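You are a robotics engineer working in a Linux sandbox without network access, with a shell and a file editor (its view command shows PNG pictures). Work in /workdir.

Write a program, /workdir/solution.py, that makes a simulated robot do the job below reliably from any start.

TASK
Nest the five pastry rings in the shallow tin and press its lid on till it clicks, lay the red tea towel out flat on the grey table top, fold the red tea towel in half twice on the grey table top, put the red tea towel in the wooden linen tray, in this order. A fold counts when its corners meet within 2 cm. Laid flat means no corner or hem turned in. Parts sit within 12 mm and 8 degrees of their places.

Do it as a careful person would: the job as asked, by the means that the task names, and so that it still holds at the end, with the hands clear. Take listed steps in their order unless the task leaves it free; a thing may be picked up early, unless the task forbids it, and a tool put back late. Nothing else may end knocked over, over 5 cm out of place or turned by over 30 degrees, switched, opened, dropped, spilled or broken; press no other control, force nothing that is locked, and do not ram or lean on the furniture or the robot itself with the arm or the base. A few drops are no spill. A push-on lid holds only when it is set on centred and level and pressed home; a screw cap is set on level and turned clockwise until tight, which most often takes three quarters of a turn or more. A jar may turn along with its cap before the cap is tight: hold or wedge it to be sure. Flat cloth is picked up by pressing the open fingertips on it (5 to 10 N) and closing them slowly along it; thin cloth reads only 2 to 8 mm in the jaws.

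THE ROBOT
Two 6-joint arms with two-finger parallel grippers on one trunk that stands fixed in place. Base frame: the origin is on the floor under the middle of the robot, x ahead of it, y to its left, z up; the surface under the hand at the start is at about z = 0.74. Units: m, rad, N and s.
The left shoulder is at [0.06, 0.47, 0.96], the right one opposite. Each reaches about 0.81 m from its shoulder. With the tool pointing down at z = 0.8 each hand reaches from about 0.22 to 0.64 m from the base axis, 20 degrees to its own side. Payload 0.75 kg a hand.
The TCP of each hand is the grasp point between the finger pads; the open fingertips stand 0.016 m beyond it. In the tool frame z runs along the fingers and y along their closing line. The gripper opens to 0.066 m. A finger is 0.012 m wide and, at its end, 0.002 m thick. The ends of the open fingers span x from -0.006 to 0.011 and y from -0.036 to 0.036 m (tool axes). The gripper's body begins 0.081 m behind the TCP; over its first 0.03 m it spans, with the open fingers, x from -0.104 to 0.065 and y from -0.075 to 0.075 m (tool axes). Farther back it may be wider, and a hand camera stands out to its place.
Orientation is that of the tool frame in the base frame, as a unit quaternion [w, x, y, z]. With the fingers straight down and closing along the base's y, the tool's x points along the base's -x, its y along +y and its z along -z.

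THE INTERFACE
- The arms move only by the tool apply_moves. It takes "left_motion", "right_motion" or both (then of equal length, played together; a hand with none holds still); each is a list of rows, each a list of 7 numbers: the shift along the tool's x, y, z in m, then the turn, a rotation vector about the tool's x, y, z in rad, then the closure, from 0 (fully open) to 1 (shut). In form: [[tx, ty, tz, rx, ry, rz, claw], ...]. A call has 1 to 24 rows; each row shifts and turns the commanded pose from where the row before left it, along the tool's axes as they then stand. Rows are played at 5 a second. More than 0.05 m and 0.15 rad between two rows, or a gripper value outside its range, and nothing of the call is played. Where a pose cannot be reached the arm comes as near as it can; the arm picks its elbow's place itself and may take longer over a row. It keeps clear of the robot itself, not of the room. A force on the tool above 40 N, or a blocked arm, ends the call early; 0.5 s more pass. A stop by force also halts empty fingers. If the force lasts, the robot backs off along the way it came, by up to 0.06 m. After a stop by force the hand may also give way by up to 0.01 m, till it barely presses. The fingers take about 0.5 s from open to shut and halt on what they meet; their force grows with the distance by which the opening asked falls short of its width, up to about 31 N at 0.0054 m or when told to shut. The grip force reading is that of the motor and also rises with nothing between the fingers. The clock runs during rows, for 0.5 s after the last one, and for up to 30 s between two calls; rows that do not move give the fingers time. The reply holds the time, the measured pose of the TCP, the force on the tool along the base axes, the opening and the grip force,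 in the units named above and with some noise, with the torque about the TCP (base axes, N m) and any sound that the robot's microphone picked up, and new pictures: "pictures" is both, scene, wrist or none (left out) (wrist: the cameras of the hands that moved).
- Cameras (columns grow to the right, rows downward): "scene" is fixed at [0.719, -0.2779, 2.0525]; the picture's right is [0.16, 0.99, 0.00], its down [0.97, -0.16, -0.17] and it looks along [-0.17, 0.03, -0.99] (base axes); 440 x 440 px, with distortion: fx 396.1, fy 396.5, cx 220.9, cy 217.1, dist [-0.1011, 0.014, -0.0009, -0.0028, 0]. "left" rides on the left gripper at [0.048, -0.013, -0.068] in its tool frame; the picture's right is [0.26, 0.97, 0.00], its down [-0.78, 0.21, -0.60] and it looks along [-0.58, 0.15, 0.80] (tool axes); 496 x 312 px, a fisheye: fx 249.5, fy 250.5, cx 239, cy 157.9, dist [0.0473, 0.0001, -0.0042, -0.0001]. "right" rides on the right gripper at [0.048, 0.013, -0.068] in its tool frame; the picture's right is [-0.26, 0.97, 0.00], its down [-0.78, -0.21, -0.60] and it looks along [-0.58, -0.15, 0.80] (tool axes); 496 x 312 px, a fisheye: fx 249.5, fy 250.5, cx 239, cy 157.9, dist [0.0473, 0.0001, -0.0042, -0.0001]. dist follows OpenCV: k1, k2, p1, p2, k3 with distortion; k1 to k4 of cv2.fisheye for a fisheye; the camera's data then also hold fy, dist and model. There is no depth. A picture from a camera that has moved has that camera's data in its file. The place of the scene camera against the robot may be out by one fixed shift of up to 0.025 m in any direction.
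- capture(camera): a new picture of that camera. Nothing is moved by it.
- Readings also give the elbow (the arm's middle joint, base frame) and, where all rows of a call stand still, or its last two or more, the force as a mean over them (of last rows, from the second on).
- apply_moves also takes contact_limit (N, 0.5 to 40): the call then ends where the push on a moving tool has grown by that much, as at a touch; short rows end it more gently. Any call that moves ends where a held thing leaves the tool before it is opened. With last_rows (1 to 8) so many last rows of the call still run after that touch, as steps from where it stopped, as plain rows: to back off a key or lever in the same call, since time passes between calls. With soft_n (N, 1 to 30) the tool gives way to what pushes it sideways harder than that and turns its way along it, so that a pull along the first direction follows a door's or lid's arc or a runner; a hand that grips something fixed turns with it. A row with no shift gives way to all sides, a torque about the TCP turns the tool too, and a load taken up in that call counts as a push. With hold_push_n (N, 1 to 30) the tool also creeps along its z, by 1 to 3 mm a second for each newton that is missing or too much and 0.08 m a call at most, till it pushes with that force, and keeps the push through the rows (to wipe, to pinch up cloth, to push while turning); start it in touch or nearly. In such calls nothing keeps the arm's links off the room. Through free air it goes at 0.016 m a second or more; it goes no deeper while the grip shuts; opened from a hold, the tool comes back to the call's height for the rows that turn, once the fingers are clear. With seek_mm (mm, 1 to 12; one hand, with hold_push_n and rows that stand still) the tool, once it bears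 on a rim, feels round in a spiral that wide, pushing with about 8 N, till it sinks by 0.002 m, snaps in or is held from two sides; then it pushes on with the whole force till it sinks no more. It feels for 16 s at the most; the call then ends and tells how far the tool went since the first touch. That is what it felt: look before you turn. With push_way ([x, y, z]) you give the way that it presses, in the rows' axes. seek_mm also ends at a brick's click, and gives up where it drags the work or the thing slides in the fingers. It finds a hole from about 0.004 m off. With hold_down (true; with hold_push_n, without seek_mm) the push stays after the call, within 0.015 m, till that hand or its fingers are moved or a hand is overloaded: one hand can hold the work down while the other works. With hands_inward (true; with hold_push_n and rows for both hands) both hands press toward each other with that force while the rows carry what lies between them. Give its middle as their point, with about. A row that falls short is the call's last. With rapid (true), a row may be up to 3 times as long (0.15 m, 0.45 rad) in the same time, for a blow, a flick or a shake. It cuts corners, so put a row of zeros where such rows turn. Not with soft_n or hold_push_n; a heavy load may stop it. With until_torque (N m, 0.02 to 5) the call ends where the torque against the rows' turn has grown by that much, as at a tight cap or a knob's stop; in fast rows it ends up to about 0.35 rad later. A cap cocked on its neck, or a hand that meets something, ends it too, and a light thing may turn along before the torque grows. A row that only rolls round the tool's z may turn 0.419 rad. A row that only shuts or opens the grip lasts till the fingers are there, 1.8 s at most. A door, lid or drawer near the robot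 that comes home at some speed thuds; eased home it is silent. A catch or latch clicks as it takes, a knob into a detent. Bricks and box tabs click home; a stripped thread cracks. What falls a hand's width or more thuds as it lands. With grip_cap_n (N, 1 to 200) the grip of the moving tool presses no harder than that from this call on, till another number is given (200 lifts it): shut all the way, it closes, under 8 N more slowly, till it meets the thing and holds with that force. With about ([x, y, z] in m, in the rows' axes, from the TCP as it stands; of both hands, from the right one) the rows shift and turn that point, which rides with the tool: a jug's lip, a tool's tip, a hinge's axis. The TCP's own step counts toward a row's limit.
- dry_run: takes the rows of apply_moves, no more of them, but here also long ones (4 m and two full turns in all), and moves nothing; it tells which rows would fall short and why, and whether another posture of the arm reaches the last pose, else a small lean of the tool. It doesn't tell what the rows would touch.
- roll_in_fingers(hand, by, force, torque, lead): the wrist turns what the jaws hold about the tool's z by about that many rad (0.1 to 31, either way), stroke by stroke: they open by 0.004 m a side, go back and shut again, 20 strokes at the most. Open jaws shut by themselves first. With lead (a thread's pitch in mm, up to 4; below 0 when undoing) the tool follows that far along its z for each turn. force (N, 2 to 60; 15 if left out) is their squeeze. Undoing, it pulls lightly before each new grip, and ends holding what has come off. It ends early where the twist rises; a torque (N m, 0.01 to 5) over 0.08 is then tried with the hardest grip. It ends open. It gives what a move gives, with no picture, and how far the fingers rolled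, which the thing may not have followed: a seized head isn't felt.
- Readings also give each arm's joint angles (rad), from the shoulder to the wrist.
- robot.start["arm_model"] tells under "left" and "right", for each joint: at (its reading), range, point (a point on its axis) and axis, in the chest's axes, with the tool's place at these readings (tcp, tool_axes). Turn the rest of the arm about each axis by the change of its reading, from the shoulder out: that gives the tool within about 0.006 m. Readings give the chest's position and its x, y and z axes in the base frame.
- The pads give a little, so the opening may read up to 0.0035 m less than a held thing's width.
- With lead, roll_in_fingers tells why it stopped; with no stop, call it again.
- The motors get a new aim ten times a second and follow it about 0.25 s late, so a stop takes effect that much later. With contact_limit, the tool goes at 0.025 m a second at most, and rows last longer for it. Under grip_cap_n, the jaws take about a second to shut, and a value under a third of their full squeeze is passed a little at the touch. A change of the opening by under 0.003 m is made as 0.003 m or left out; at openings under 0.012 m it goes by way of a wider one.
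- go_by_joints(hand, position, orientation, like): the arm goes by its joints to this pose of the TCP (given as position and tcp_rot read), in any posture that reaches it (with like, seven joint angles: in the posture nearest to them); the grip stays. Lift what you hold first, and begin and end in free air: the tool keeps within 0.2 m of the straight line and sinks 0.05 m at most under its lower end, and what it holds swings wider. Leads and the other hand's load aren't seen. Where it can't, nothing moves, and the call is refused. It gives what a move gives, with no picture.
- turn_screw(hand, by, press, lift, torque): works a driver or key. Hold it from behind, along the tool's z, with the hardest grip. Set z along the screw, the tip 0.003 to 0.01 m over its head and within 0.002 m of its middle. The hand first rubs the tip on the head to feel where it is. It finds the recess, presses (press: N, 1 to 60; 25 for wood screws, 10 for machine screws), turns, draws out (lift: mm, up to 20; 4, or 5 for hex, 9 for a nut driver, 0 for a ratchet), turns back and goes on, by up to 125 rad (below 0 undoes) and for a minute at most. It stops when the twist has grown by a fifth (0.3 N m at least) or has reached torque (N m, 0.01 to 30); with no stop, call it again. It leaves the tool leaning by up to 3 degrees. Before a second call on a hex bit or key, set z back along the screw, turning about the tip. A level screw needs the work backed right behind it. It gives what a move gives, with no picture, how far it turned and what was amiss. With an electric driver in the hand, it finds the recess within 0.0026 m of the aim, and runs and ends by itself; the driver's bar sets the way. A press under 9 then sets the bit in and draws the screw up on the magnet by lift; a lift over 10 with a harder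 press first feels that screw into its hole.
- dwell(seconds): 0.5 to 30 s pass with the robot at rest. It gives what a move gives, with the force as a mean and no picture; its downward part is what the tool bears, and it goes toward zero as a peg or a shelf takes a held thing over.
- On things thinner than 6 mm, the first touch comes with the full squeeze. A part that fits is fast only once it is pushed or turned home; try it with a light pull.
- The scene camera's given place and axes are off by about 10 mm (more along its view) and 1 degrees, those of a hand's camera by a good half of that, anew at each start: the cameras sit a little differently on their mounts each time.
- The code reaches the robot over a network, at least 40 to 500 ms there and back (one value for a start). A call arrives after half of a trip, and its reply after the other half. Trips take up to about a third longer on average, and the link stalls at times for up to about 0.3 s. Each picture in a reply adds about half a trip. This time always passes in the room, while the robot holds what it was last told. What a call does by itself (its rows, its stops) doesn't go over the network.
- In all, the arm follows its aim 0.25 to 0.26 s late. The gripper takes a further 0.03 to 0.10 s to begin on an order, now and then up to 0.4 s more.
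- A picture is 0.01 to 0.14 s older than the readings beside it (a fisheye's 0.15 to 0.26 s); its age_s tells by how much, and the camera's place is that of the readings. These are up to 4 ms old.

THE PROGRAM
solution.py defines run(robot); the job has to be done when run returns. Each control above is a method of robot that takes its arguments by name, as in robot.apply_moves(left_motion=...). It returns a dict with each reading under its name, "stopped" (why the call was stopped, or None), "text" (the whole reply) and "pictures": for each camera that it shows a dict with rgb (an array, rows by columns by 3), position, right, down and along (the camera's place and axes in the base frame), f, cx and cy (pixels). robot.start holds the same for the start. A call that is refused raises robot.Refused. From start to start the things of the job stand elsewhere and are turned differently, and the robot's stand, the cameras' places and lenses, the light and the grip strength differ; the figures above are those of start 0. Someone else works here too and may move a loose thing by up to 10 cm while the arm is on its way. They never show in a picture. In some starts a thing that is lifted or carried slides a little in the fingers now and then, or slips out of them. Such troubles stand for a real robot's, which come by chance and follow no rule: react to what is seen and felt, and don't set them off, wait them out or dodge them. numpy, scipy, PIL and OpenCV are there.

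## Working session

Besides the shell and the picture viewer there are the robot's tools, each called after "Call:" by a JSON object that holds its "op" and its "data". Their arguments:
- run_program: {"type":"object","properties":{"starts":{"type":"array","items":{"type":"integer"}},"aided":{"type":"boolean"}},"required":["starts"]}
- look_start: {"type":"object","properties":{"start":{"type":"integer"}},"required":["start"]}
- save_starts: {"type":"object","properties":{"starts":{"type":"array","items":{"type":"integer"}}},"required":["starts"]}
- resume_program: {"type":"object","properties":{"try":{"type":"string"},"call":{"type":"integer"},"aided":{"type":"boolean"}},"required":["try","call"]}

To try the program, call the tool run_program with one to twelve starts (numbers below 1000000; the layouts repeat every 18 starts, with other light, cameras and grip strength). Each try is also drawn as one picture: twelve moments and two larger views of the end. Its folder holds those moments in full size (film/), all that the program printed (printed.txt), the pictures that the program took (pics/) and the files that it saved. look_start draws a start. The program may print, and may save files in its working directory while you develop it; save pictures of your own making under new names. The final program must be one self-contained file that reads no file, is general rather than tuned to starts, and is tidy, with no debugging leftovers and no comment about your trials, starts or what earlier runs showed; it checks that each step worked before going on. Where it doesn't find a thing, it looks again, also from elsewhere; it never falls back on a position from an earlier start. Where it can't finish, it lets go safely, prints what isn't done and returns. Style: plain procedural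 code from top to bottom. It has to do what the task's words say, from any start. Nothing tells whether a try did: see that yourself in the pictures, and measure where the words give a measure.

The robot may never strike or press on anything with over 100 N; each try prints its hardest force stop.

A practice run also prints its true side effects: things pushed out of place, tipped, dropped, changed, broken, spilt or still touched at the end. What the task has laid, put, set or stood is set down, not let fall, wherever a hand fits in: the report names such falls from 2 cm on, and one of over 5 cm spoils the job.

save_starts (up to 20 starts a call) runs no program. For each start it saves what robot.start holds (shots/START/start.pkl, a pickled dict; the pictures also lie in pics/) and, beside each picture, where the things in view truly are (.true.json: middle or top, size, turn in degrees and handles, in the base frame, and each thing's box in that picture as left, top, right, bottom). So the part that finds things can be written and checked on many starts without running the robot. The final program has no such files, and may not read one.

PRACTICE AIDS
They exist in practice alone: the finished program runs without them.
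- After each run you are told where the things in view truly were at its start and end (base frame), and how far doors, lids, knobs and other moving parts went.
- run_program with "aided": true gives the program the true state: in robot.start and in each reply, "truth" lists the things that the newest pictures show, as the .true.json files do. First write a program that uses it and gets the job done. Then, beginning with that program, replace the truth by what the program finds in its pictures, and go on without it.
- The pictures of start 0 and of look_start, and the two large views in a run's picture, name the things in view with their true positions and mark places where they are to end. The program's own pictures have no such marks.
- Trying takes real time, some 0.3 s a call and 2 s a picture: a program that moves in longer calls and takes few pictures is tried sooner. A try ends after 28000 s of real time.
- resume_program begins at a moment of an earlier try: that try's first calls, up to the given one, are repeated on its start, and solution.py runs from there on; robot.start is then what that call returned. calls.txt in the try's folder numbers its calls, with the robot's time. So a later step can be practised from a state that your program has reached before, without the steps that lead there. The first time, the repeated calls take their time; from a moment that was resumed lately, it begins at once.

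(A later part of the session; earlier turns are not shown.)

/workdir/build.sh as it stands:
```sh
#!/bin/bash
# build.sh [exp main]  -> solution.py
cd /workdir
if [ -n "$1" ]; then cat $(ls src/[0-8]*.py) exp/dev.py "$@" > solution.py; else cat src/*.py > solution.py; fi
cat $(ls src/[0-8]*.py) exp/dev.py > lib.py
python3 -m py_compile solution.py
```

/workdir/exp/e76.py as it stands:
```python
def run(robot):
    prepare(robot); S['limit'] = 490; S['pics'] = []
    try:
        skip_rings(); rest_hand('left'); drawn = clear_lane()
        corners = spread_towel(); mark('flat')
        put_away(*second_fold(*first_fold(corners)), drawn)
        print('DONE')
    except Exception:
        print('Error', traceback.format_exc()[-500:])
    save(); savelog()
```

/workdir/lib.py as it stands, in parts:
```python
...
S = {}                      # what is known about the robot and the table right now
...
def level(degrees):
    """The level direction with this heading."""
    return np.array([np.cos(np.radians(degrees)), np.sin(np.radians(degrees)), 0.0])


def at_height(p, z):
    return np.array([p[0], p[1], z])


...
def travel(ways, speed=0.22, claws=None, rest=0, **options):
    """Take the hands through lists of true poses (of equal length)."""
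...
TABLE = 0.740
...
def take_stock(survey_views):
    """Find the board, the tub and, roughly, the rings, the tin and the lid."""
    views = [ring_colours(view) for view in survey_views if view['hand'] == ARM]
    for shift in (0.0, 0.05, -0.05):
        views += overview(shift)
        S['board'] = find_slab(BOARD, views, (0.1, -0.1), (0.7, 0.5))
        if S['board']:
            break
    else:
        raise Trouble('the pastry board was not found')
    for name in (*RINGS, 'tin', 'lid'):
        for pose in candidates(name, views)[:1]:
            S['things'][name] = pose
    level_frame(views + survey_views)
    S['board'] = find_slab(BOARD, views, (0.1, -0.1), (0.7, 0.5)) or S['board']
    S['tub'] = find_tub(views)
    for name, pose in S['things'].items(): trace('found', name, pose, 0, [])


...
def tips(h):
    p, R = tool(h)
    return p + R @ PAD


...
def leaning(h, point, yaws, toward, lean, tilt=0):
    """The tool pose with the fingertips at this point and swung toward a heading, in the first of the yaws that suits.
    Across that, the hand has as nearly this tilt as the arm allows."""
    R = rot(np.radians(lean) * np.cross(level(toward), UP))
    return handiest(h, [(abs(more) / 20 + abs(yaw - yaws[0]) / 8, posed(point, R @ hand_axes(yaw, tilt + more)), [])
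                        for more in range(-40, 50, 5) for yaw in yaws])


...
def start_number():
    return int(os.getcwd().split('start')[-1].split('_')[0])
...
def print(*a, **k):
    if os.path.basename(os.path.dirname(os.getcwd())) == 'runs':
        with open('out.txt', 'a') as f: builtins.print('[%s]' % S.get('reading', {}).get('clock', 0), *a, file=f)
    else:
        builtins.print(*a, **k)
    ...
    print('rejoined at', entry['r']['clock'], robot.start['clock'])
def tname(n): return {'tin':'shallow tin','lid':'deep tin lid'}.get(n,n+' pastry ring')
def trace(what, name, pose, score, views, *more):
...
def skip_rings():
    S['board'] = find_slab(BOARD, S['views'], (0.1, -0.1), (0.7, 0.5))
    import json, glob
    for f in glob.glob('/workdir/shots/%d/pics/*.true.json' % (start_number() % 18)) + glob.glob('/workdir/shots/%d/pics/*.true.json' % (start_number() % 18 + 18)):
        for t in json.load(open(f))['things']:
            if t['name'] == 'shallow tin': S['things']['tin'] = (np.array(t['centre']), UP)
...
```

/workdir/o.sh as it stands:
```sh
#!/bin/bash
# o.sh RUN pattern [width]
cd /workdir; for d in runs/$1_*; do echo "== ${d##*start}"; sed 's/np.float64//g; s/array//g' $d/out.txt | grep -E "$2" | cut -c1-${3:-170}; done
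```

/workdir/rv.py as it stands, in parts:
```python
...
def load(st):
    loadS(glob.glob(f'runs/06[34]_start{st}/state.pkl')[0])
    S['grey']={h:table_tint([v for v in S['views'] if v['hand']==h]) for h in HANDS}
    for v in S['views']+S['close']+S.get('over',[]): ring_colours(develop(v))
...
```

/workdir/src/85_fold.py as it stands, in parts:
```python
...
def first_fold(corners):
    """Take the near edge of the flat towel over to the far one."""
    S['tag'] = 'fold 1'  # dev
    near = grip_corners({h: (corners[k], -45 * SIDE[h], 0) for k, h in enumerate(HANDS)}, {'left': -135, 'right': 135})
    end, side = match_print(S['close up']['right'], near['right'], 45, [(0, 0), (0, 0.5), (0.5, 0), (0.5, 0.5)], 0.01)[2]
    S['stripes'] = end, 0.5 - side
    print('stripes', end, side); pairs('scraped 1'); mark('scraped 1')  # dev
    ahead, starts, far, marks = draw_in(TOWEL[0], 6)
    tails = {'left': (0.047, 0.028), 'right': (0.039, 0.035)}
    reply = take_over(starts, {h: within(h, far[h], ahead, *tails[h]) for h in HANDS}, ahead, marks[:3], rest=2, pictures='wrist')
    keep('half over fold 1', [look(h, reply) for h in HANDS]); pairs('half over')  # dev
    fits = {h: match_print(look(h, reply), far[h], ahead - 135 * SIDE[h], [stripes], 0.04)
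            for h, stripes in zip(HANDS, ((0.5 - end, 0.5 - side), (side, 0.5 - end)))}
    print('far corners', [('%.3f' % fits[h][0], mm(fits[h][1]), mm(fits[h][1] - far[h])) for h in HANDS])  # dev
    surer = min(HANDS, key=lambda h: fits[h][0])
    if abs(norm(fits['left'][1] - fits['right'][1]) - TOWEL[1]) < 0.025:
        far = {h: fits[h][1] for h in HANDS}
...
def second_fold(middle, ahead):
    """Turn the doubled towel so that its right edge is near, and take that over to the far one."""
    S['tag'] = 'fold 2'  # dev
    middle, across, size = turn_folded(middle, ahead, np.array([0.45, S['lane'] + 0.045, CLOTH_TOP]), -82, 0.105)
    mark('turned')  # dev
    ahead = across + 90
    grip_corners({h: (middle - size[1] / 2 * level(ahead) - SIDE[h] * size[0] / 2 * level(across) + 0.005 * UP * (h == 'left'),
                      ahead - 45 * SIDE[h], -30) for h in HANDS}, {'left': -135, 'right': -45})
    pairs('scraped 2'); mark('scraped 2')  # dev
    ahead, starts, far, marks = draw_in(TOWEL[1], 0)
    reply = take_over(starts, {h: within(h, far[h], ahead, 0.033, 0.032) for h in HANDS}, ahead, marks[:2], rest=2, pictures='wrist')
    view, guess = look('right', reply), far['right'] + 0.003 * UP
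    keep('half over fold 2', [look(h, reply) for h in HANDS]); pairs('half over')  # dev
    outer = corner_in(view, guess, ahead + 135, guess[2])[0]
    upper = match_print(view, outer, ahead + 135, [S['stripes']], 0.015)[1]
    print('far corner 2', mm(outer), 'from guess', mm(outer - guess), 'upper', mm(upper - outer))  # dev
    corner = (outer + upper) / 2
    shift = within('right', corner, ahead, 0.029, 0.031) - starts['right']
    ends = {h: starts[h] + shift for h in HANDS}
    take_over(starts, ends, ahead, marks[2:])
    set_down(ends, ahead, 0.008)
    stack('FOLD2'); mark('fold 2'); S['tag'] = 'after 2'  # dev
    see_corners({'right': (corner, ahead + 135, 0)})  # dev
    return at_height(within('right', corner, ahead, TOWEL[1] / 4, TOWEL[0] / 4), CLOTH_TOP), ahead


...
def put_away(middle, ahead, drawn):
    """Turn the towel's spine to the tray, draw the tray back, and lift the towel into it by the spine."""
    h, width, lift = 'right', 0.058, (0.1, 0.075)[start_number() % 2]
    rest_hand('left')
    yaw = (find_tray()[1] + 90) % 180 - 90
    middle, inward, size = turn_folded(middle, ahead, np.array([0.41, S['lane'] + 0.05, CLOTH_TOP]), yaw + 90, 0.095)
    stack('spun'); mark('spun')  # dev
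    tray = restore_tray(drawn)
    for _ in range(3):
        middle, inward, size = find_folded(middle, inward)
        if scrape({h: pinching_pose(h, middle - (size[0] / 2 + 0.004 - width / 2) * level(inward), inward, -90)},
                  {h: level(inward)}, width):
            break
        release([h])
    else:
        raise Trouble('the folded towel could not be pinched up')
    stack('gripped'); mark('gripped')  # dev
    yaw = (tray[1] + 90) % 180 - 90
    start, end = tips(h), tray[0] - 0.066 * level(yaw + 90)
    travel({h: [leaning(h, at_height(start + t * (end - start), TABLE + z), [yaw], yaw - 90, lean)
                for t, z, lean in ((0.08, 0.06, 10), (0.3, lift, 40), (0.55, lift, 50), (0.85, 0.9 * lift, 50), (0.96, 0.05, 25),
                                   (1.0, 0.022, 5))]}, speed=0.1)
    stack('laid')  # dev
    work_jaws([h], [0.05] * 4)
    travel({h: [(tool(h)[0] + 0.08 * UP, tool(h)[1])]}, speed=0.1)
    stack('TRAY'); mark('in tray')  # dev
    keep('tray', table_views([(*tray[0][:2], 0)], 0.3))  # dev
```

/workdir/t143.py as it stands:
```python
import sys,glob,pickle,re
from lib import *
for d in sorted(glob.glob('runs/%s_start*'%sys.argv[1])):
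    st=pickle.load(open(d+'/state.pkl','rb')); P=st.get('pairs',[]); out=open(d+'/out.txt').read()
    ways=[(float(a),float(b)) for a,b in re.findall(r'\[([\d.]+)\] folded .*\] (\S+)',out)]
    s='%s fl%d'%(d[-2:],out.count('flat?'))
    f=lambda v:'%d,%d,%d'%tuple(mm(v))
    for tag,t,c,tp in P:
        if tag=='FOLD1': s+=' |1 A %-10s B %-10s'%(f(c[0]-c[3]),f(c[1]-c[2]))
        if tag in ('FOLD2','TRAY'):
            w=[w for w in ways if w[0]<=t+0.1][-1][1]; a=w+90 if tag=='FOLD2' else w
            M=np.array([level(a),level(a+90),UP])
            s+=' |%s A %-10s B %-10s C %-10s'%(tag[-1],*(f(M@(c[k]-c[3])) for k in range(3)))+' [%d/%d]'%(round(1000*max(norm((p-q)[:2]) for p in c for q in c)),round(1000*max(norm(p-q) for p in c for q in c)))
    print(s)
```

View /workdir/v/a.png

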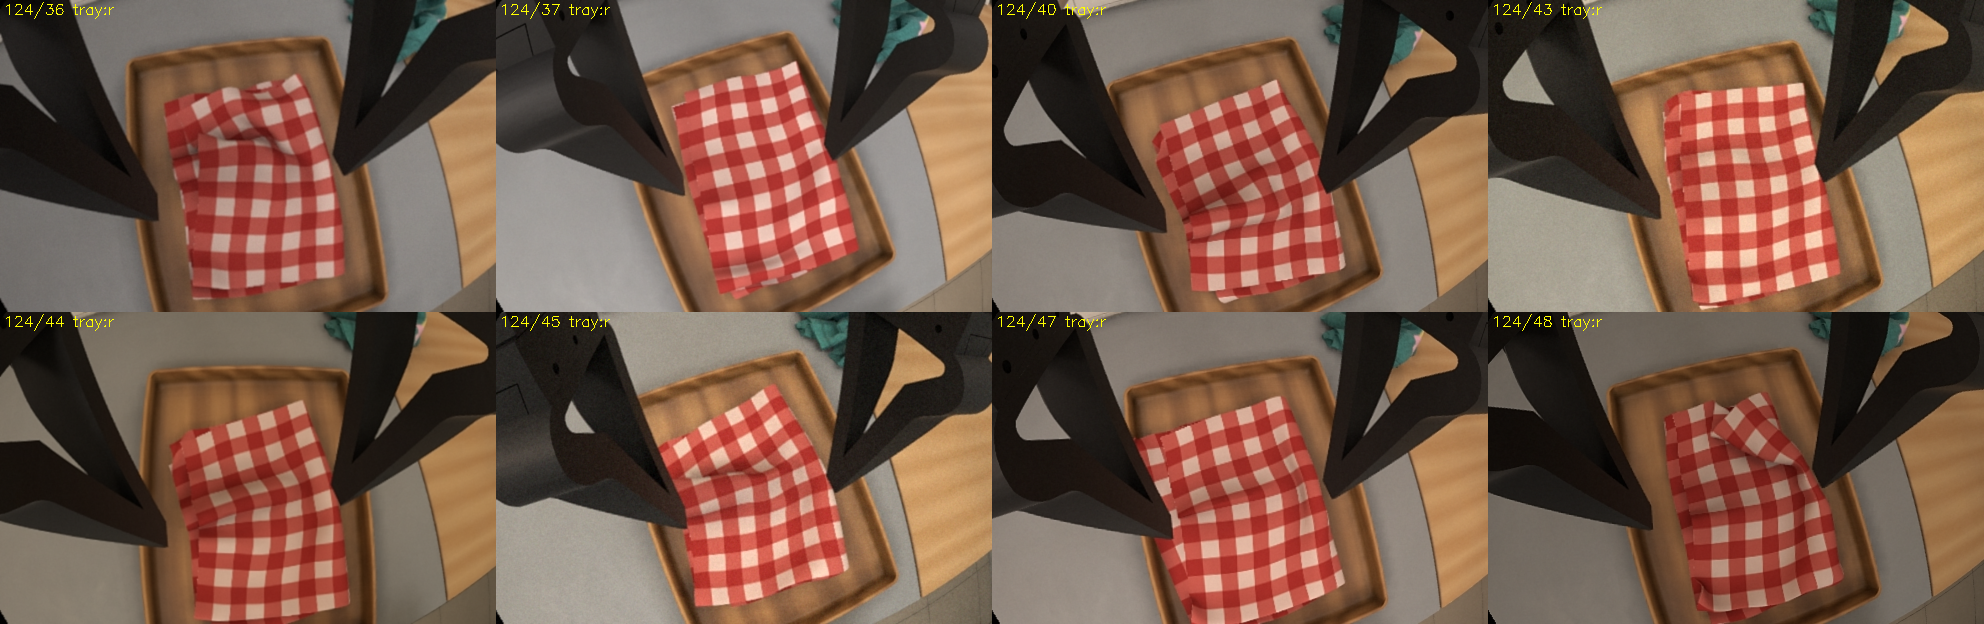

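```bash
cd /workdir; ls cal | tr '\n' ' '; python3 - <<'E'
import json,glob
for n in range(18):
    T={}
    for f in glob.glob('/workdir/shots/%d/pics/*.true.json'%n)+glob.glob('/workdir/shots/%d/pics/*.true.json'%(n+18)):
        for t in json.load(open(f))['things']: T[t['name']]=t
    b=T.get('pastry board'); 
    r=min((t['centre'][1],k[:4],t['centre'][0]) for k,t in T.items() if 'ring' in k or 'lid' in k)
    print(n+36,'board y',b and b['centre'][1],'nearest',r,'tin',T['shallow tin']['centre'][:2])
def sub(f,a,b):
    s=open(f).read(); assert s.count(a)==1,(f,a,s.count(a)); open(f,'w').write(s.replace(a,b))
f='src/85_fold.py'
sub(f,"{'left': (0.047, 0.028), 'right': (0.039, 0.035)}","{'left': (0.051, 0.023), 'right': (0.039, 0.040)}")
sub(f,"ahead, 0.029, 0.031)","ahead, 0.028, 0.033)")
sub(f,"h, width, lift = 'right', 0.058, (0.1, 0.075)[start_number() % 2]\n","h, width = 'right', 0.058\n")
sub(f,"""    start, end = tips(h), tray[0] - 0.066 * level(yaw + 90)
    travel({h: [leaning(h, at_height(start + t * (end - start), TABLE + z), [yaw], yaw - 90, lean)
                for t, z, lean in ((0.08, 0.06, 10), (0.3, lift, 40), (0.55, lift, 50), (0.85, 0.9 * lift, 50), (0.96, 0.05, 25),
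                                   (1.0, 0.022, 5))]}, speed=0.1)
""","""    start, end = tips(h), tray[0] - 0.072 * level(yaw + 90)
    length = (start - end) @ level(yaw + 90)
    if S['variant']:
        marks = [(min(0.3, length - 0.02), 0.035, 0), (min(0.24, length - 0.04), 0.07, 15), (0.165, 0.07, 25), (0.12, 0.04, 25), (0.07, 0.03, 20), (0, 0.022, 5)]
    else:
        marks = [(min(0.3, length - 0.02), 0.05, 10), (min(0.24, length - 0.04), 0.08, 40), (0.165, 0.085, 50), (0.06, 0.075, 50), (0.02, 0.05, 25), (0, 0.022, 5)]
    print('variant', S['variant'], 'length', length)  # dev
    travel({h: [leaning(h, at_height(end + short / length * (start - end), TABLE + z), [yaw], yaw - 90, lean)
                for short, z, lean in marks]}, speed=0.1)
""")
E
```

```text
12.pkl 2.pkl 36.pkl 37.pkl 38.pkl 39.pkl 40.pkl 41.pkl 42.pkl 43.pkl 44.pkl 45.pkl 46.pkl 47.pkl 48.pkl 49.pkl 50.pkl 51.pkl 52.pkl 53.pkl 58.pkl 60.pkl 7.pkl 36 board y 0.111 nearest (0.054, 'blue', 0.223) tin [0.339, 0.064]
37 board y 0.187 nearest (0.09, 'red ', 0.512) tin [0.378, 0.142]
38 board y 0.131 nearest (0.052, 'red ', 0.366) tin [0.259, 0.143]
39 board y 0.137 nearest (0.047, 'yell', 0.219) tin [0.328, 0.092]
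40 board y 0.176 nearest (0.093, 'red ', 0.449) tin [0.366, 0.131]
41 board y 0.244 nearest (0.141, 'blue', 0.243) tin [0.338, 0.166]
42 board y 0.183 nearest (0.095, 'red ', 0.472) tin [0.354, 0.111]
43 board y 0.187 nearest (0.156, 'red ', 0.487) tin [0.401, 0.094]
44 board y 0.224 nearest (0.152, 'blue', 0.278) tin [0.366, 0.179]
45 board y 0.187 nearest (0.094, 'blue', 0.28) tin [0.371, 0.085]
46 board y 0.183 nearest (0.136, 'red ', 0.476) tin [0.297, 0.083]
47 board y 0.165 nearest (0.092, 'blue', 0.249) tin [0.332, 0.1]
48 board y 0.174 nearest (0.106, 'blue', 0.294) tin [0.381, 0.109]
49 board y 0.187 nearest (0.089, 'gree', 0.247) tin [0.378, 0.142]
50 board y 0.178 nearest (0.081, 'red ', 0.49) tin [0.374, 0.133]
51 board y 0.187 nearest (0.161, 'deep', 0.637) tin [0.456, 0.101]
52 board y 0.168 nearest (0.143, 'red ', 0.43) tin [0.333, 0.114]
53 board y 0.187 nearest (0.113, 'deep', 0.577) tin [0.351, 0.115]
```

```bash
cd /workdir; sed -i "s/S\['limit'\] = 490/S['limit'] = 520; S['variant'] = start_number() % 2/" exp/e76.py; ./build.sh exp/e76.py
```

```text
(no output)
```

Call:
{"op": "run_program", "data": {"starts": [36,38,39,41,43,44,45,46,47,48,51,52], "aided": true}}

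```text
start 36: the program ran to its end; ended at 521 s after 274 calls; force stops 0; side effects: linen tray was pushed out of place; picture: runs/125_start36/film.png
truly, at the start (base frame, m): shallow tin middle [0.339, 0.064, 0.759], turned 12.0 degrees; purple pastry ring middle [0.43, 0.159, 0.767], turned 83.0 degrees; blue pastry ring middle [0.223, 0.054, 0.767], turned -85.0 degrees; green pastry ring middle [0.226, 0.109, 0.767], turned 100.0 degrees; yellow pastry ring middle [0.298, 0.187, 0.767], turned 65.0 degrees; red pastry ring middle [0.439, 0.094, 0.767], turned 114.0 degrees; deep tin lid middle [0.594, 0.084, 0.772], turned 84.0 degrees; red tea towel middle [0.387, -0.171, 0.757], its own corners [[0.265, -0.097, 0.77], [0.3, -0.291, 0.741], [0.528, -0.259, 0.755], [0.511, -0.104, 0.741]], 25% lying open; grey table top top [0.548, -0.173, 0.74], turned -90.0 degrees; linen tray top [0.399, -0.49, 0.746], turned -100.0 degrees; pastry board middle [0.311, 0.111, 0.746], turned -85.0 degrees; wooden linen tray middle [0.399, -0.49, 0.757], turned -100.0 degrees; wooden coaster middle [0.548, 0.128, 0.744], turned -83.0 degrees
truly, at the end (base frame, m): shallow tin middle [0.339, 0.064, 0.759], turned 12.0 degrees; purple pastry ring middle [0.43, 0.159, 0.767], turned 83.0 degrees; blue pastry ring middle [0.223, 0.054, 0.767], turned -85.0 degrees; green pastry ring middle [0.226, 0.109, 0.767], turned 100.0 degrees; yellow pastry ring middle [0.298, 0.187, 0.767], turned 65.0 degrees; red pastry ring middle [0.439, 0.094, 0.767], turned 114.0 degrees; deep tin lid middle [0.594, 0.084, 0.772], turned 84.0 degrees; red tea towel middle [0.392, -0.253, 0.743], its own corners [[0.205, -0.023, 0.741], [0.184, -0.32, 0.742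], [0.559, -0.47, 0.776], [0.679, -0.171, 0.741]], 91% lying open; grey table top top [0.548, -0.173, 0.74], turned -90.0 degrees; linen tray top [0.392, -0.587, 0.746], turned -95.0 degrees; pastry board middle [0.311, 0.111, 0.746], turned -85.0 degrees; wooden linen tray middle [0.392, -0.587, 0.757], turned -95.0 degrees; wooden coaster middle [0.548, 0.128, 0.744], turned -83.0 degrees

start 38: the program ran to its end; ended at 440 s after 235 calls; force stops 0; side effects: none; picture: runs/125_start38/film.png
truly, at the start (base frame, m): shallow tin middle [0.259, 0.143, 0.759], turned 101.0 degrees; purple pastry ring middle [0.431, 0.162, 0.767], turned -24.0 degrees; blue pastry ring middle [0.413, 0.212, 0.767], turned 146.0 degrees; green pastry ring middle [0.266, 0.226, 0.767], turned 68.0 degrees; yellow pastry ring middle [0.345, 0.186, 0.767], turned -91.0 degrees; red pastry ring middle [0.366, 0.052, 0.767], turned 147.0 degrees; deep tin lid middle [0.546, 0.066, 0.773], turned -76.0 degrees; red tea towel middle [0.387, -0.171, 0.757], its own corners [[0.265, -0.097, 0.77], [0.3, -0.291, 0.741], [0.528, -0.259, 0.755], [0.511, -0.104, 0.741]], 25% lying open; grey table top top [0.548, -0.173, 0.74], turned -90.0 degrees; linen tray top [0.385, -0.451, 0.746], turned -92.0 degrees; pastry board middle [0.339, 0.131, 0.746], turned -91.0 degrees; wooden coaster middle [0.554, 0.122, 0.744], turned -100.0 degrees; wooden linen tray middle [0.385, -0.451, 0.757], turned -92.0 degrees; blue washing tub middle [0.568, 0.342, 0.772], turned -90.0 degrees
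truly, at the end (base frame, m): shallow tin middle [0.259, 0.143, 0.759], turned 101.0 degrees; purple pastry ring middle [0.431, 0.162, 0.767], turned -24.0 degrees; blue pastry ring middle [0.413, 0.212, 0.767], turned 146.0 degrees; green pastry ring middle [0.266, 0.226, 0.767], turned 68.0 degrees; yellow pastry ring middle [0.345, 0.186, 0.767], turned -91.0 degrees; red pastry ring middle [0.366, 0.052, 0.767], turned 147.0 degrees; deep tin lid middle [0.546, 0.066, 0.773], turned -76.0 degrees; red tea towel middle [0.387, -0.448, 0.752], its own corners [[0.499, -0.365, 0.749], [0.509, -0.369, 0.755], [0.492, -0.381, 0.753], [0.507, -0.362, 0.747]], 25% lying open; grey table top top [0.548, -0.173, 0.74], turned -90.0 degrees; linen tray top [0.385, -0.444, 0.746], turned -91.0 degrees; wooden linen tray middle [0.385, -0.444, 0.757], turned -91.0 degrees; pastry board middle [0.339, 0.131, 0.746], turned -91.0 degrees; blue washing tub middle [0.568, 0.342, 0.772], turned -90.0 degrees; wooden coaster middle [0.554, 0.122, 0.744], turned -100.0 degrees

start 39: the program ran to its end; ended at 522 s after 252 calls; force stops 0; side effects: linen tray was pushed out of place; picture: runs/125_start39/film.png
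truly, at the start (base frame, m): shallow tin middle [0.328, 0.092, 0.759], turned -90.0 degrees; purple pastry ring middle [0.382, 0.162, 0.767], turned -27.0 degrees; blue pastry ring middle [0.212, 0.119, 0.767], turned -48.0 degrees; green pastry ring middle [0.258, 0.227, 0.767], turned -80.0 degrees; yellow pastry ring middle [0.219, 0.047, 0.767], turned -6.0 degrees; red pastry ring middle [0.341, 0.226, 0.767], turned 83.0 degrees; deep tin lid middle [0.55, 0.166, 0.773], turned -95.0 degrees; red tea towel middle [0.387, -0.171, 0.757], its own corners [[0.265, -0.097, 0.77], [0.3, -0.291, 0.741], [0.526, -0.248, 0.761], [0.511, -0.104, 0.741]], 24% lying open; grey table top top [0.548, -0.173, 0.74], turned -90.0 degrees; linen tray top [0.4, -0.418, 0.746], turned -78.0 degrees; pastry board middle [0.328, 0.137, 0.746], turned -90.0 degrees; wooden linen tray middle [0.4, -0.418, 0.757], turned -78.0 degrees; wooden coaster middle [0.588, 0.133, 0.744], turned -73.0 degrees; blue washing tub middle [0.568, 0.342, 0.772], turned -90.0 degrees
truly, at the end (base frame, m): shallow tin middle [0.328, 0.092, 0.759], turned -90.0 degrees; purple pastry ring middle [0.382, 0.162, 0.767], turned -27.0 degrees; blue pastry ring middle [0.212, 0.119, 0.767], turned -48.0 degrees; green pastry ring middle [0.258, 0.227, 0.767], turned -80.0 degrees; yellow pastry ring middle [0.201, 0.048, 0.763], turned -7.0 degrees; red pastry ring middle [0.341, 0.226, 0.767], turned 83.0 degrees; deep tin lid middle [0.55, 0.166, 0.773], turned -95.0 degrees; red tea towel middle [0.413, -0.105, 0.745], its own corners [[0.524, -0.014, 0.746], [0.523, -0.01, 0.748], [0.519, -0.009, 0.748], [0.527, -0.015, 0.741]], 26% lying open; grey table top top [0.548, -0.173, 0.74],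 turned -90.0 degrees; linen tray top [0.416, -0.555, 0.746], turned -83.0 degrees; pastry board middle [0.328, 0.137, 0.746], turned -90.0 degrees; blue washing tub middle [0.568, 0.342, 0.772], turned -90.0 degrees; wooden coaster middle [0.588, 0.133, 0.744], turned -73.0 degrees

start 41: the program ran to its end; ended at 419 s after 225 calls; force stops 1, the hardest at 40 N; side effects: none; picture: runs/125_start41/film.png
truly, at the start (base frame, m): shallow tin middle [0.338, 0.166, 0.759], turned -108.0 degrees; purple pastry ring middle [0.456, 0.371, 0.752], turned 179.0 degrees; blue pastry ring middle [0.243, 0.141, 0.761], turned 46.0 degrees; green pastry ring middle [0.257, 0.271, 0.767], turned -37.0 degrees; yellow pastry ring middle [0.371, 0.332, 0.767], turned -79.0 degrees; red pastry ring middle [0.486, 0.227, 0.767], turned -75.0 degrees; deep tin lid middle [0.625, 0.229, 0.771], turned 159.0 degrees; red tea towel middle [0.437, -0.071, 0.757], its own corners [[0.315, 0.003, 0.77], [0.35, -0.191, 0.741], [0.578, -0.159, 0.755], [0.561, -0.004, 0.741]], 25% lying open; grey table top top [0.598, -0.073, 0.74], turned -90.0 degrees; linen tray top [0.438, -0.357, 0.746], turned -74.0 degrees; pastry board middle [0.376, 0.244, 0.746], turned -92.0 degrees; wooden coaster middle [0.585, 0.176, 0.744], turned -92.0 degrees; wooden linen tray middle [0.438, -0.357, 0.757], turned -74.0 degrees; blue washing tub middle [0.618, 0.442, 0.772], turned -90.0 degrees
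truly, at the end (base frame, m): shallow tin middle [0.338, 0.166, 0.759], turned -108.0 degrees; purple pastry ring middle [0.456, 0.371, 0.752], turned 179.0 degrees; blue pastry ring middle [0.243, 0.141, 0.761], turned 46.0 degrees; green pastry ring middle [0.257, 0.271, 0.767], turned -37.0 degrees; yellow pastry ring middle [0.371, 0.332, 0.767], turned -79.0 degrees; red pastry ring middle [0.486, 0.227, 0.767], turned -75.0 degrees; deep tin lid middle [0.625, 0.229, 0.771], turned 159.0 degrees; red tea towel middle [0.441, -0.357, 0.751], its own corners [[0.548, -0.261, 0.753], [0.548, -0.259, 0.761], [0.551, -0.272, 0.756], [0.552, -0.259, 0.747]], 26% lying open; grey table top top [0.598, -0.073, 0.74], turned -90.0 degrees; linen tray top [0.444, -0.36, 0.746], turned -84.0 degrees; wooden linen tray middle [0.444, -0.36, 0.757], turned -84.0 degrees; pastry board middle [0.376, 0.244, 0.746], turned -92.0 degrees; wooden coaster middle [0.585, 0.176, 0.744], turned -92.0 degrees; blue washing tub middle [0.618, 0.442, 0.772], turned -90.0 degrees

start 43: the program ran to its end; ended at 445 s after 231 calls; force stops 0; side effects: none; picture: runs/125_start43/film.png
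truly, at the start (base frame, m): shallow tin middle [0.401, 0.094, 0.759], turned -3.0 degrees; purple pastry ring middle [0.465, 0.269, 0.767], turned 14.0 degrees; blue pastry ring middle [0.29, 0.167, 0.767], turned -96.0 degrees; green pastry ring middle [0.25, 0.262, 0.767], turned -18.0 degrees; yellow pastry ring middle [0.323, 0.269, 0.767], turned -131.0 degrees; red pastry ring middle [0.487, 0.156, 0.767], turned 73.0 degrees; deep tin lid middle [0.595, 0.187, 0.775], turned 37.0 degrees; red tea towel middle [0.437, -0.121, 0.757], its own corners [[0.315, -0.047, 0.77], [0.35, -0.241, 0.741], [0.578, -0.209, 0.755], [0.561, -0.054, 0.741]], 25% lying open; grey table top top [0.598, -0.123, 0.74], turned -90.0 degrees; linen tray top [0.422, -0.475, 0.746], turned -81.0 degrees; pastry board middle [0.378, 0.187, 0.746], turned -90.0 degrees; wooden linen tray middle [0.422, -0.475, 0.757], turned -81.0 degrees; wooden coaster middle [0.614, 0.172, 0.744], turned -68.0 degrees
truly, at the end (base frame, m): shallow tin middle [0.401, 0.094, 0.759], turned -3.0 degrees; purple pastry ring middle [0.465, 0.269, 0.767], turned 14.0 degrees; green pastry ring middle [0.25, 0.262, 0.767], turned -18.0 degrees; yellow pastry ring middle [0.323, 0.269, 0.767], turned -130.0 degrees; red pastry ring middle [0.487, 0.156, 0.767], turned 73.0 degrees; deep tin lid middle [0.595, 0.187, 0.775], turned 37.0 degrees; red tea towel middle [0.441, -0.387, 0.766], its own corners [[0.581, -0.324, 0.776], [0.586, -0.341, 0.785], [0.422, -0.577, 0.761], [0.559, -0.345, 0.766]], 31% lying open; grey table top top [0.598, -0.123, 0.74], turned -90.0 degrees; linen tray top [0.427, -0.471, 0.746], turned -87.0 degrees; wooden linen tray middle [0.427, -0.471, 0.757], turned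 -87.0 degrees; pastry board middle [0.378, 0.187, 0.746], turned -90.0 degrees; wooden coaster middle [0.614, 0.172, 0.744], turned -68.0 degrees; blue washing tub middle [0.632, 0.391, 0.772], turned -90.0 degrees; teal t-shirt middle [0.679, -0.755, 0.775], its own corners (two of the hem, then the upper outer ends) [[0.76, -0.76, 0.742], [0.684, -0.778, 0.741], [0.663, -0.657, 0.741], [0.74, -0.828, 0.743]], the middle of its top edge [0.587, -0.703, 0.742], 17% lying open

start 44: the program ran to its end; ended at 469 s after 225 calls; force stops 0; side effects: none; picture: runs/125_start44/film.png
truly, at the start (base frame, m): shallow tin middle [0.366, 0.179, 0.759], turned -88.0 degrees; purple pastry ring middle [0.493, 0.307, 0.767], turned 92.0 degrees; blue pastry ring middle [0.278, 0.152, 0.767], turned 23.0 degrees; green pastry ring middle [0.437, 0.336, 0.762], turned 56.0 degrees; yellow pastry ring middle [0.27, 0.272, 0.767], turned -86.0 degrees; red pastry ring middle [0.499, 0.171, 0.767], turned -44.0 degrees; deep tin lid middle [0.632, 0.175, 0.773], turned -2.0 degrees; red tea towel middle [0.437, -0.071, 0.757], its own corners [[0.315, 0.003, 0.77], [0.35, -0.191, 0.741], [0.578, -0.159, 0.755], [0.561, -0.004, 0.741]], 25% lying open; grey table top top [0.598, -0.073, 0.74], turned -90.0 degrees; linen tray top [0.421, -0.427, 0.746], turned -108.0 degrees; pastry board middle [0.364, 0.224, 0.746], turned -88.0 degrees; wooden coaster middle [0.572, 0.179, 0.744], turned -100.0 degrees
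truly, at the end (base frame, m): shallow tin middle [0.366, 0.179, 0.759], turned -88.0 degrees; purple pastry ring middle [0.493, 0.307, 0.767], turned 92.0 degrees; blue pastry ring middle [0.278, 0.152, 0.767], turned 23.0 degrees; green pastry ring middle [0.437, 0.336, 0.762], turned 56.0 degrees; yellow pastry ring middle [0.27, 0.272, 0.767], turned -86.0 degrees; red pastry ring middle [0.499, 0.171, 0.767], turned -44.0 degrees; deep tin lid middle [0.632, 0.175, 0.773], turned -2.0 degrees; red tea towel middle [0.401, -0.426, 0.754], its own corners [[0.504, -0.349, 0.748], [0.508, -0.35, 0.748], [0.508, -0.345, 0.749], [0.508, -0.356, 0.747]], 23% lying open; grey table top top [0.598, -0.073, 0.74], turned -90.0 degrees; linen tray top [0.421, -0.422, 0.746], turned -101.0 degrees; wooden linen tray middle [0.421, -0.422, 0.757], turned -101.0 degrees; pastry board middle [0.364, 0.224, 0.746], turned -88.0 degrees; wooden coaster middle [0.572, 0.179, 0.744], turned -100.0 degrees; teal t-shirt middle [0.679, -0.705, 0.775], its own corners (two of the hem, then the upper outer ends) [[0.76, -0.71, 0.742], [0.684, -0.728, 0.741], [0.663, -0.607, 0.741], [0.74, -0.778, 0.743]], the middle of its top edge [0.587, -0.653, 0.742], 17% lying open

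start 45: the program ran to its end; ended at 450 s after 241 calls; force stops 0; side effects: none; picture: runs/125_start45/film.png
truly, at the start (base frame, m): shallow tin middle [0.371, 0.085, 0.757], turned -116.0 degrees; purple pastry ring middle [0.408, 0.191, 0.767], turned 13.0 degrees; blue pastry ring middle [0.28, 0.094, 0.767], turned -166.0 degrees; green pastry ring middle [0.308, 0.259, 0.767], turned -14.0 degrees; yellow pastry ring middle [0.332, 0.179, 0.767], turned -163.0 degrees; red pastry ring middle [0.502, 0.132, 0.767], turned 20.0 degrees; deep tin lid middle [0.632, 0.151, 0.772], turned -173.0 degrees; red tea towel middle [0.437, -0.121, 0.757], its own corners [[0.315, -0.047, 0.77], [0.35, -0.241, 0.741], [0.578, -0.209, 0.755], [0.561, -0.054, 0.741]], 25% lying open; grey table top top [0.598, -0.123, 0.74], turned -90.0 degrees; linen tray top [0.411, -0.522, 0.746], turned -81.0 degrees; wooden linen tray middle [0.411, -0.522, 0.757], turned -81.0 degrees; pastry board middle [0.378, 0.187, 0.746], turned -90.0 degrees
truly, at the end (base frame, m): shallow tin middle [0.371, 0.085, 0.757], turned -116.0 degrees; purple pastry ring middle [0.408, 0.191, 0.767], turned 13.0 degrees; blue pastry ring middle [0.28, 0.094, 0.767], turned -166.0 degrees; green pastry ring middle [0.308, 0.259, 0.767], turned -14.0 degrees; yellow pastry ring middle [0.332, 0.179, 0.767], turned -163.0 degrees; red pastry ring middle [0.502, 0.132, 0.767], turned 20.0 degrees; deep tin lid middle [0.632, 0.151, 0.772], turned -173.0 degrees; red tea towel middle [0.412, -0.508, 0.751], its own corners [[0.517, -0.406, 0.751], [0.522, -0.403, 0.754], [0.515, -0.421, 0.757], [0.522, -0.411, 0.747]], 26% lying open; grey table top top [0.598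, -0.123, 0.74], turned -90.0 degrees; linen tray top [0.413, -0.516, 0.746], turned -82.0 degrees; wooden linen tray middle [0.413, -0.516, 0.757], turned -82.0 degrees; pastry board middle [0.378, 0.187, 0.746], turned -90.0 degrees; blue washing tub middle [0.586, 0.382, 0.772], turned -91.0 degrees; teal t-shirt middle [0.679, -0.755, 0.775], its own corners (two of the hem, then the upper outer ends) [[0.76, -0.76, 0.742], [0.684, -0.778, 0.741], [0.663, -0.657, 0.741], [0.74, -0.828, 0.743]], the middle of its top edge [0.587, -0.703, 0.742], 17% lying open

start 46: the program ran to its end; ended at 426 s after 235 calls; force stops 0; side effects: none; picture: runs/125_start46/film.png
truly, at the start (base frame, m): shallow tin middle [0.297, 0.083, 0.757], turned -64.0 degrees; purple pastry ring middle [0.306, 0.219, 0.767], turned -155.0 degrees; blue pastry ring middle [0.301, 0.168, 0.767], turned -133.0 degrees; green pastry ring middle [0.281, 0.278, 0.767], turned -109.0 degrees; yellow pastry ring middle [0.389, 0.269, 0.767], turned 112.0 degrees; red pastry ring middle [0.476, 0.136, 0.767], turned -92.0 degrees; deep tin lid middle [0.636, 0.139, 0.773], turned -176.0 degrees; red tea towel middle [0.437, -0.121, 0.757], its own corners [[0.315, -0.048, 0.77], [0.35, -0.241, 0.741], [0.578, -0.209, 0.755], [0.561, -0.054, 0.741]], 25% lying open; grey table top top [0.598, -0.123, 0.74], turned -90.0 degrees; linen tray top [0.455, -0.428, 0.746], turned -114.0 degrees; pastry board middle [0.382, 0.183, 0.746], turned -92.0 degrees; wooden linen tray middle [0.455, -0.428, 0.757], turned -114.0 degrees
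truly, at the end (base frame, m): shallow tin middle [0.297, 0.083, 0.757], turned -64.0 degrees; purple pastry ring middle [0.306, 0.219, 0.767], turned -155.0 degrees; blue pastry ring middle [0.301, 0.168, 0.767], turned -133.0 degrees; green pastry ring middle [0.281, 0.278, 0.767], turned -109.0 degrees; yellow pastry ring middle [0.389, 0.269, 0.767], turned 112.0 degrees; red pastry ring middle [0.476, 0.136, 0.767], turned -92.0 degrees; deep tin lid middle [0.636, 0.139, 0.773], turned -176.0 degrees; red tea towel middle [0.439, -0.431, 0.753], its own corners [[0.548, -0.351, 0.749], [0.566, -0.366, 0.754], [0.557, -0.369, 0.752], [0.561, -0.35, 0.747]], 25% lying open; grey table top top [0.598, -0.123, 0.74], turned -90.0 degrees; linen tray top [0.452, -0.425, 0.746], turned -98.0 degrees; wooden linen tray middle [0.452, -0.425, 0.757], turned -98.0 degrees; pastry board middle [0.382, 0.183, 0.746], turned -92.0 degrees; wooden coaster middle [0.61, 0.193, 0.744], turned -71.0 degrees; blue washing tub middle [0.645, 0.383, 0.772], turned -92.0 degrees

start 47: the program ran to its end; ended at 437 s after 236 calls; force stops 0; side effects: none; picture: runs/125_start47/film.png
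truly, at the start (base frame, m): shallow tin middle [0.332, 0.1, 0.759], turned 13.0 degrees; purple pastry ring middle [0.261, 0.174, 0.767], turned -63.0 degrees; blue pastry ring middle [0.249, 0.092, 0.767], turned -169.0 degrees; green pastry ring middle [0.375, 0.183, 0.767], turned -49.0 degrees; yellow pastry ring middle [0.377, 0.275, 0.762], turned -71.0 degrees; red pastry ring middle [0.484, 0.217, 0.767], turned 163.0 degrees; deep tin lid middle [0.629, 0.218, 0.771], turned -122.0 degrees; red tea towel middle [0.437, -0.121, 0.757], its own corners [[0.315, -0.047, 0.77], [0.35, -0.241, 0.741], [0.578, -0.209, 0.755], [0.561, -0.054, 0.741]], 25% lying open; grey table top top [0.598, -0.123, 0.74], turned -90.0 degrees; linen tray top [0.441, -0.479, 0.746], turned -88.0 degrees; pastry board middle [0.363, 0.165, 0.746], turned -92.0 degrees; wooden linen tray middle [0.441, -0.479, 0.757], turned -88.0 degrees; wooden coaster middle [0.583, 0.167, 0.744], turned -92.0 degrees
truly, at the end (base frame, m): shallow tin middle [0.332, 0.1, 0.759], turned 13.0 degrees; purple pastry ring middle [0.261, 0.174, 0.767], turned -63.0 degrees; blue pastry ring middle [0.249, 0.092, 0.767], turned -169.0 degrees; green pastry ring middle [0.375, 0.183, 0.767], turned -49.0 degrees; yellow pastry ring middle [0.377, 0.275, 0.762], turned -71.0 degrees; red pastry ring middle [0.484, 0.217, 0.767], turned 163.0 degrees; deep tin lid middle [0.629, 0.218, 0.771], turned -122.0 degrees; red tea towel middle [0.43, -0.487, 0.752], its own corners [[0.529, -0.383, 0.751], [0.543, -0.391, 0.749], [0.533, -0.395, 0.753], [0.532, -0.379, 0.747]], 25% lying open; grey table top top [0.598, -0.123, 0.74], turned -90.0 degrees; linen tray top [0.443, -0.474, 0.746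], turned -90.0 degrees; wooden linen tray middle [0.443, -0.474, 0.757], turned -90.0 degrees; pastry board middle [0.363, 0.165, 0.746], turned -92.0 degrees; wooden coaster middle [0.583, 0.167, 0.744], turned -92.0 degrees; teal t-shirt middle [0.679, -0.755, 0.775], its own corners (two of the hem, then the upper outer ends) [[0.76, -0.76, 0.742], [0.684, -0.778, 0.741], [0.663, -0.657, 0.741], [0.74, -0.828, 0.743]], the middle of its top edge [0.587, -0.703, 0.742], 17% lying open; blue washing tub middle [0.651, 0.38, 0.772], turned -91.0 degrees

start 48: the program ran to its end; ended at 467 s after 240 calls; force stops 0; side effects: none; picture: runs/125_start48/film.png
truly, at the start (base frame, m): shallow tin middle [0.381, 0.109, 0.759], turned 143.0 degrees; purple pastry ring middle [0.295, 0.259, 0.767], turned -95.0 degrees; blue pastry ring middle [0.294, 0.105, 0.767], turned 61.0 degrees; green pastry ring middle [0.239, 0.279, 0.763], turned -2.0 degrees; yellow pastry ring middle [0.378, 0.242, 0.767], turned 103.0 degrees; red pastry ring middle [0.262, 0.198, 0.767], turned 162.0 degrees; deep tin lid middle [0.567, 0.167, 0.775], turned -17.0 degrees; red tea towel middle [0.437, -0.121, 0.757], its own corners [[0.315, -0.047, 0.77], [0.35, -0.241, 0.741], [0.578, -0.209, 0.755], [0.561, -0.054, 0.741]], 25% lying open; grey table top top [0.598, -0.123, 0.74], turned -90.0 degrees; linen tray top [0.424, -0.471, 0.746], turned -84.0 degrees; pastry board middle [0.357, 0.174, 0.746], turned -94.0 degrees; wooden linen tray middle [0.424, -0.471, 0.757], turned -84.0 degrees; wooden coaster middle [0.59, 0.167, 0.744], turned -114.0 degrees
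truly, at the end (base frame, m): shallow tin middle [0.381, 0.109, 0.759], turned 143.0 degrees; purple pastry ring middle [0.295, 0.259, 0.767], turned -95.0 degrees; blue pastry ring middle [0.294, 0.105, 0.767], turned 61.0 degrees; yellow pastry ring middle [0.378, 0.242, 0.767], turned 103.0 degrees; red pastry ring middle [0.262, 0.198, 0.767], turned 162.0 degrees; deep tin lid middle [0.567, 0.167, 0.775], turned -17.0 degrees; red tea towel middle [0.424, -0.471, 0.751], its own corners [[0.536, -0.38, 0.748], [0.542, -0.374, 0.751], [0.533, -0.392, 0.757], [0.541, -0.388, 0.747]], 26% lying open; grey table top top [0.598, -0.123, 0.74], turned -90.0 degrees; linen tray top [0.429, -0.469, 0.746], turned -87.0 degrees; wooden linen tray middle [0.429, -0.469, 0.757], turned -87.0 degrees; pastry board middle [0.357, 0.174, 0.746], turned -94.0 degrees; wooden coaster middle [0.59, 0.167, 0.744], turned -114.0 degrees; blue washing tub middle [0.605, 0.388, 0.772], turned -92.0 degrees; teal t-shirt middle [0.679, -0.755, 0.775], its own corners (two of the hem, then the upper outer ends) [[0.76, -0.76, 0.742], [0.684, -0.778, 0.741], [0.663, -0.657, 0.741], [0.74, -0.828, 0.743]], the middle of its top edge [0.587, -0.703, 0.742], 17% lying open

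start 51: the program ran to its end; ended at 520 s after 279 calls; force stops 0; side effects: linen tray was pushed out of place; gingham is still touched; picture: runs/125_start51/film.png
truly, at the start (base frame, m): shallow tin middle [0.456, 0.101, 0.759], turned 179.0 degrees; purple pastry ring middle [0.363, 0.207, 0.767], turned -46.0 degrees; blue pastry ring middle [0.27, 0.276, 0.767], turned -2.0 degrees; green pastry ring middle [0.26, 0.215, 0.767], turned 21.0 degrees; yellow pastry ring middle [0.406, 0.297, 0.763], turned -48.0 degrees; red pastry ring middle [0.496, 0.221, 0.767], turned -50.0 degrees; deep tin lid middle [0.637, 0.161, 0.772], turned -2.0 degrees; red tea towel middle [0.437, -0.121, 0.757], its own corners [[0.315, -0.047, 0.77], [0.35, -0.241, 0.741], [0.578, -0.209, 0.755], [0.561, -0.054, 0.741]], 25% lying open; grey table top top [0.598, -0.123, 0.74], turned -90.0 degrees; linen tray top [0.446, -0.436, 0.746], turned -113.0 degrees; wooden linen tray middle [0.446, -0.436, 0.757], turned -113.0 degrees
truly, at the end (base frame, m): shallow tin middle [0.456, 0.101, 0.759], turned 179.0 degrees; purple pastry ring middle [0.363, 0.207, 0.767], turned -46.0 degrees; blue pastry ring middle [0.27, 0.276, 0.767], turned -2.0 degrees; green pastry ring middle [0.26, 0.215, 0.767], turned 21.0 degrees; yellow pastry ring middle [0.406, 0.297, 0.763], turned -48.0 degrees; red pastry ring middle [0.496, 0.221, 0.767], turned -50.0 degrees; deep tin lid middle [0.637, 0.161, 0.772], turned -2.0 degrees; red tea towel middle [0.364, -0.117, 0.769], its own corners [[0.492, -0.214, 0.758], [0.351, -0.206, 0.86], [0.35, -0.205, 0.86], [0.503, -0.21, 0.741]], 27% lying open; grey table top top [0.598, -0.123, 0.74], turned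 -90.0 degrees; linen tray top [0.432, -0.547, 0.746], turned -105.0 degrees; pastry board middle [0.378, 0.187, 0.746], turned -90.0 degrees; wooden linen tray middle [0.432, -0.547, 0.757], turned -105.0 degrees

start 52: the program ran to its end; ended at 522 s after 258 calls; force stops 0; side effects: linen tray was pushed out of place; picture: runs/125_start52/film.png
truly, at the start (base frame, m): shallow tin middle [0.333, 0.114, 0.759], turned -31.0 degrees; purple pastry ring middle [0.502, 0.229, 0.767], turned 110.0 degrees; blue pastry ring middle [0.247, 0.171, 0.767], turned 131.0 degrees; green pastry ring middle [0.288, 0.285, 0.762], turned -79.0 degrees; yellow pastry ring middle [0.371, 0.253, 0.767], turned -59.0 degrees; red pastry ring middle [0.43, 0.143, 0.767], turned 97.0 degrees; deep tin lid middle [0.596, 0.162, 0.774], turned 77.0 degrees; red tea towel middle [0.437, -0.121, 0.757], its own corners [[0.315, -0.047, 0.77], [0.35, -0.241, 0.741], [0.578, -0.209, 0.755], [0.561, -0.054, 0.741]], 25% lying open; grey table top top [0.598, -0.123, 0.74], turned -90.0 degrees; linen tray top [0.458, -0.398, 0.746], turned -73.0 degrees; pastry board middle [0.368, 0.168, 0.746], turned -95.0 degrees; wooden coaster middle [0.635, 0.17, 0.744], turned -125.0 degrees
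truly, at the end (base frame, m): shallow tin middle [0.333, 0.114, 0.759], turned -31.0 degrees; purple pastry ring middle [0.502, 0.229, 0.767], turned 110.0 degrees; blue pastry ring middle [0.247, 0.171, 0.767], turned 131.0 degrees; green pastry ring middle [0.288, 0.285, 0.762], turned -79.0 degrees; yellow pastry ring middle [0.371, 0.253, 0.767], turned -59.0 degrees; red pastry ring middle [0.43, 0.143, 0.767], turned 97.0 degrees; deep tin lid middle [0.596, 0.162, 0.774], turned 77.0 degrees; red tea towel middle [0.478, -0.156, 0.741], its own corners [[0.235, 0.034, 0.741], [0.223, -0.309, 0.741], [0.716, -0.349, 0.743], [0.741, -0.001, 0.741]], 100% lying open; grey table top top [0.598, -0.123, 0.74], turned -90.0 degrees; linen tray top [0.48, -0.543, 0.746], turned -81.0 degrees; pastry board middle [0.368, 0.168, 0.746], turned -95.0 degrees; wooden linen tray middle [0.48, -0.543, 0.757], turned -81.0 degrees; wooden coaster middle [0.635, 0.17, 0.744], turned -125.0 degrees
```

```bash
cd /workdir; python3 t143.py 125; ./o.sh 125 'short|Error|Trouble' 130 | grep -v '^==' | head -30
```

```text
36 fl5
38 fl1 |1 A -11,0,18   B 7,15,15    |2 A 7,2,1      B 9,-5,10    C 9,12,6     [17/17] |Y A -4,8,2     B -7,-2,8    C -20,14,6   [24/25]
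39 fl2 |1 A -12,-11,18 B -3,11,10   |2 A 2,3,5      B 6,4,8      C 8,8,7      [11/13]
41 fl1 |1 A -8,-1,12   B -6,13,9    |2 A 3,6,6      B 1,3,13     C 4,13,10    [13/17] |Y A -1,4,6     B 1,4,14     C -12,4,9    [13/16]
43 fl1 |1 A -3,9,0     B -7,24,2    |2 A 27,-3,0    B 20,-5,8    C -166,129,7 [235/235] |Y A 20,-23,10  B 2,-27,19   C -223,152,-5 [299/299]
44 fl1 |1 A -9,4,5     B -14,26,15  |2 A 7,8,3      B 11,11,3    C 17,17,6    [24/25] |Y A 6,5,1      B 6,1,1      C 11,2,2     [11/11]
45 fl1 |1 A -12,1,13   B 0,11,13    |2 A 6,5,4      B 10,-3,9    C 6,15,10    [18/19] |Y A 6,4,4      B 8,-1,7     C -9,8,10    [19/20]
46 fl1 |1 A -15,0,2    B -4,20,-2   |2 A 10,12,0    B -1,3,9     C 3,15,6     [16/17] |Y A -4,13,2    B -15,-8,7   C -19,0,5    [23/24]
47 fl1 |1 A -5,0,11    B -3,17,20   |2 A 4,2,2      B 0,-8,2     C 4,15,6     [24/24] |Y A -4,3,4     B -12,-11,2  C -16,-1,6   [16/17]
48 fl1 |1 A -10,2,14   B 3,11,15    |2 A 6,5,3      B 12,-1,7    C 7,28,8     [30/30] |Y A 8,5,1      B 14,-1,4    C -4,8,10    [20/21]
51 fl4 |1 A 2,-11,18   B -9,20,2   
52 fl5
[259.0] a move fell short: ["row 3 (row 3: the arm would meet the robot's body; short by 0.005 m and 0.0 rad)"]
[521.2] Error ^^^^^^^^^^^^^^^^^^^^^^^^^^^^^^^^^^^^^^^^
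    if S['reading']['clock'] > S.get('limit', 1e9): raise RuntimeError('time limit')
RuntimeError: time limit
[262.0] a move fell short: ['row 4 (row 4: joint 2 at its end (1 is at the shoulder); short by 0.005 m and 0.0 rad)']
[303.0] a move fell short: stopped in row 5 (right hand): the held thing left the tool; the commanded pose is now the measured one
[521.4] Error lse {h: claw for h in goals}, **options)
    if S['reading']['clock'] > S.get('limit', 1e9): raise RuntimeError('time limit')
RuntimeError: time limit
[166.6] a move fell short: stopped in row 2 (left hand): the force on the tool passed its limit at 40 N (the readings are from aft
[520.1] Error  dev
    if S['reading']['clock'] > S.get('limit', 1e9): raise RuntimeError('time limit')
RuntimeError: time limit
[521.5] Error et('tag'))  # dev
    if S['reading']['clock'] > S.get('limit', 1e9): raise RuntimeError('time limit')
RuntimeError: time limit
```

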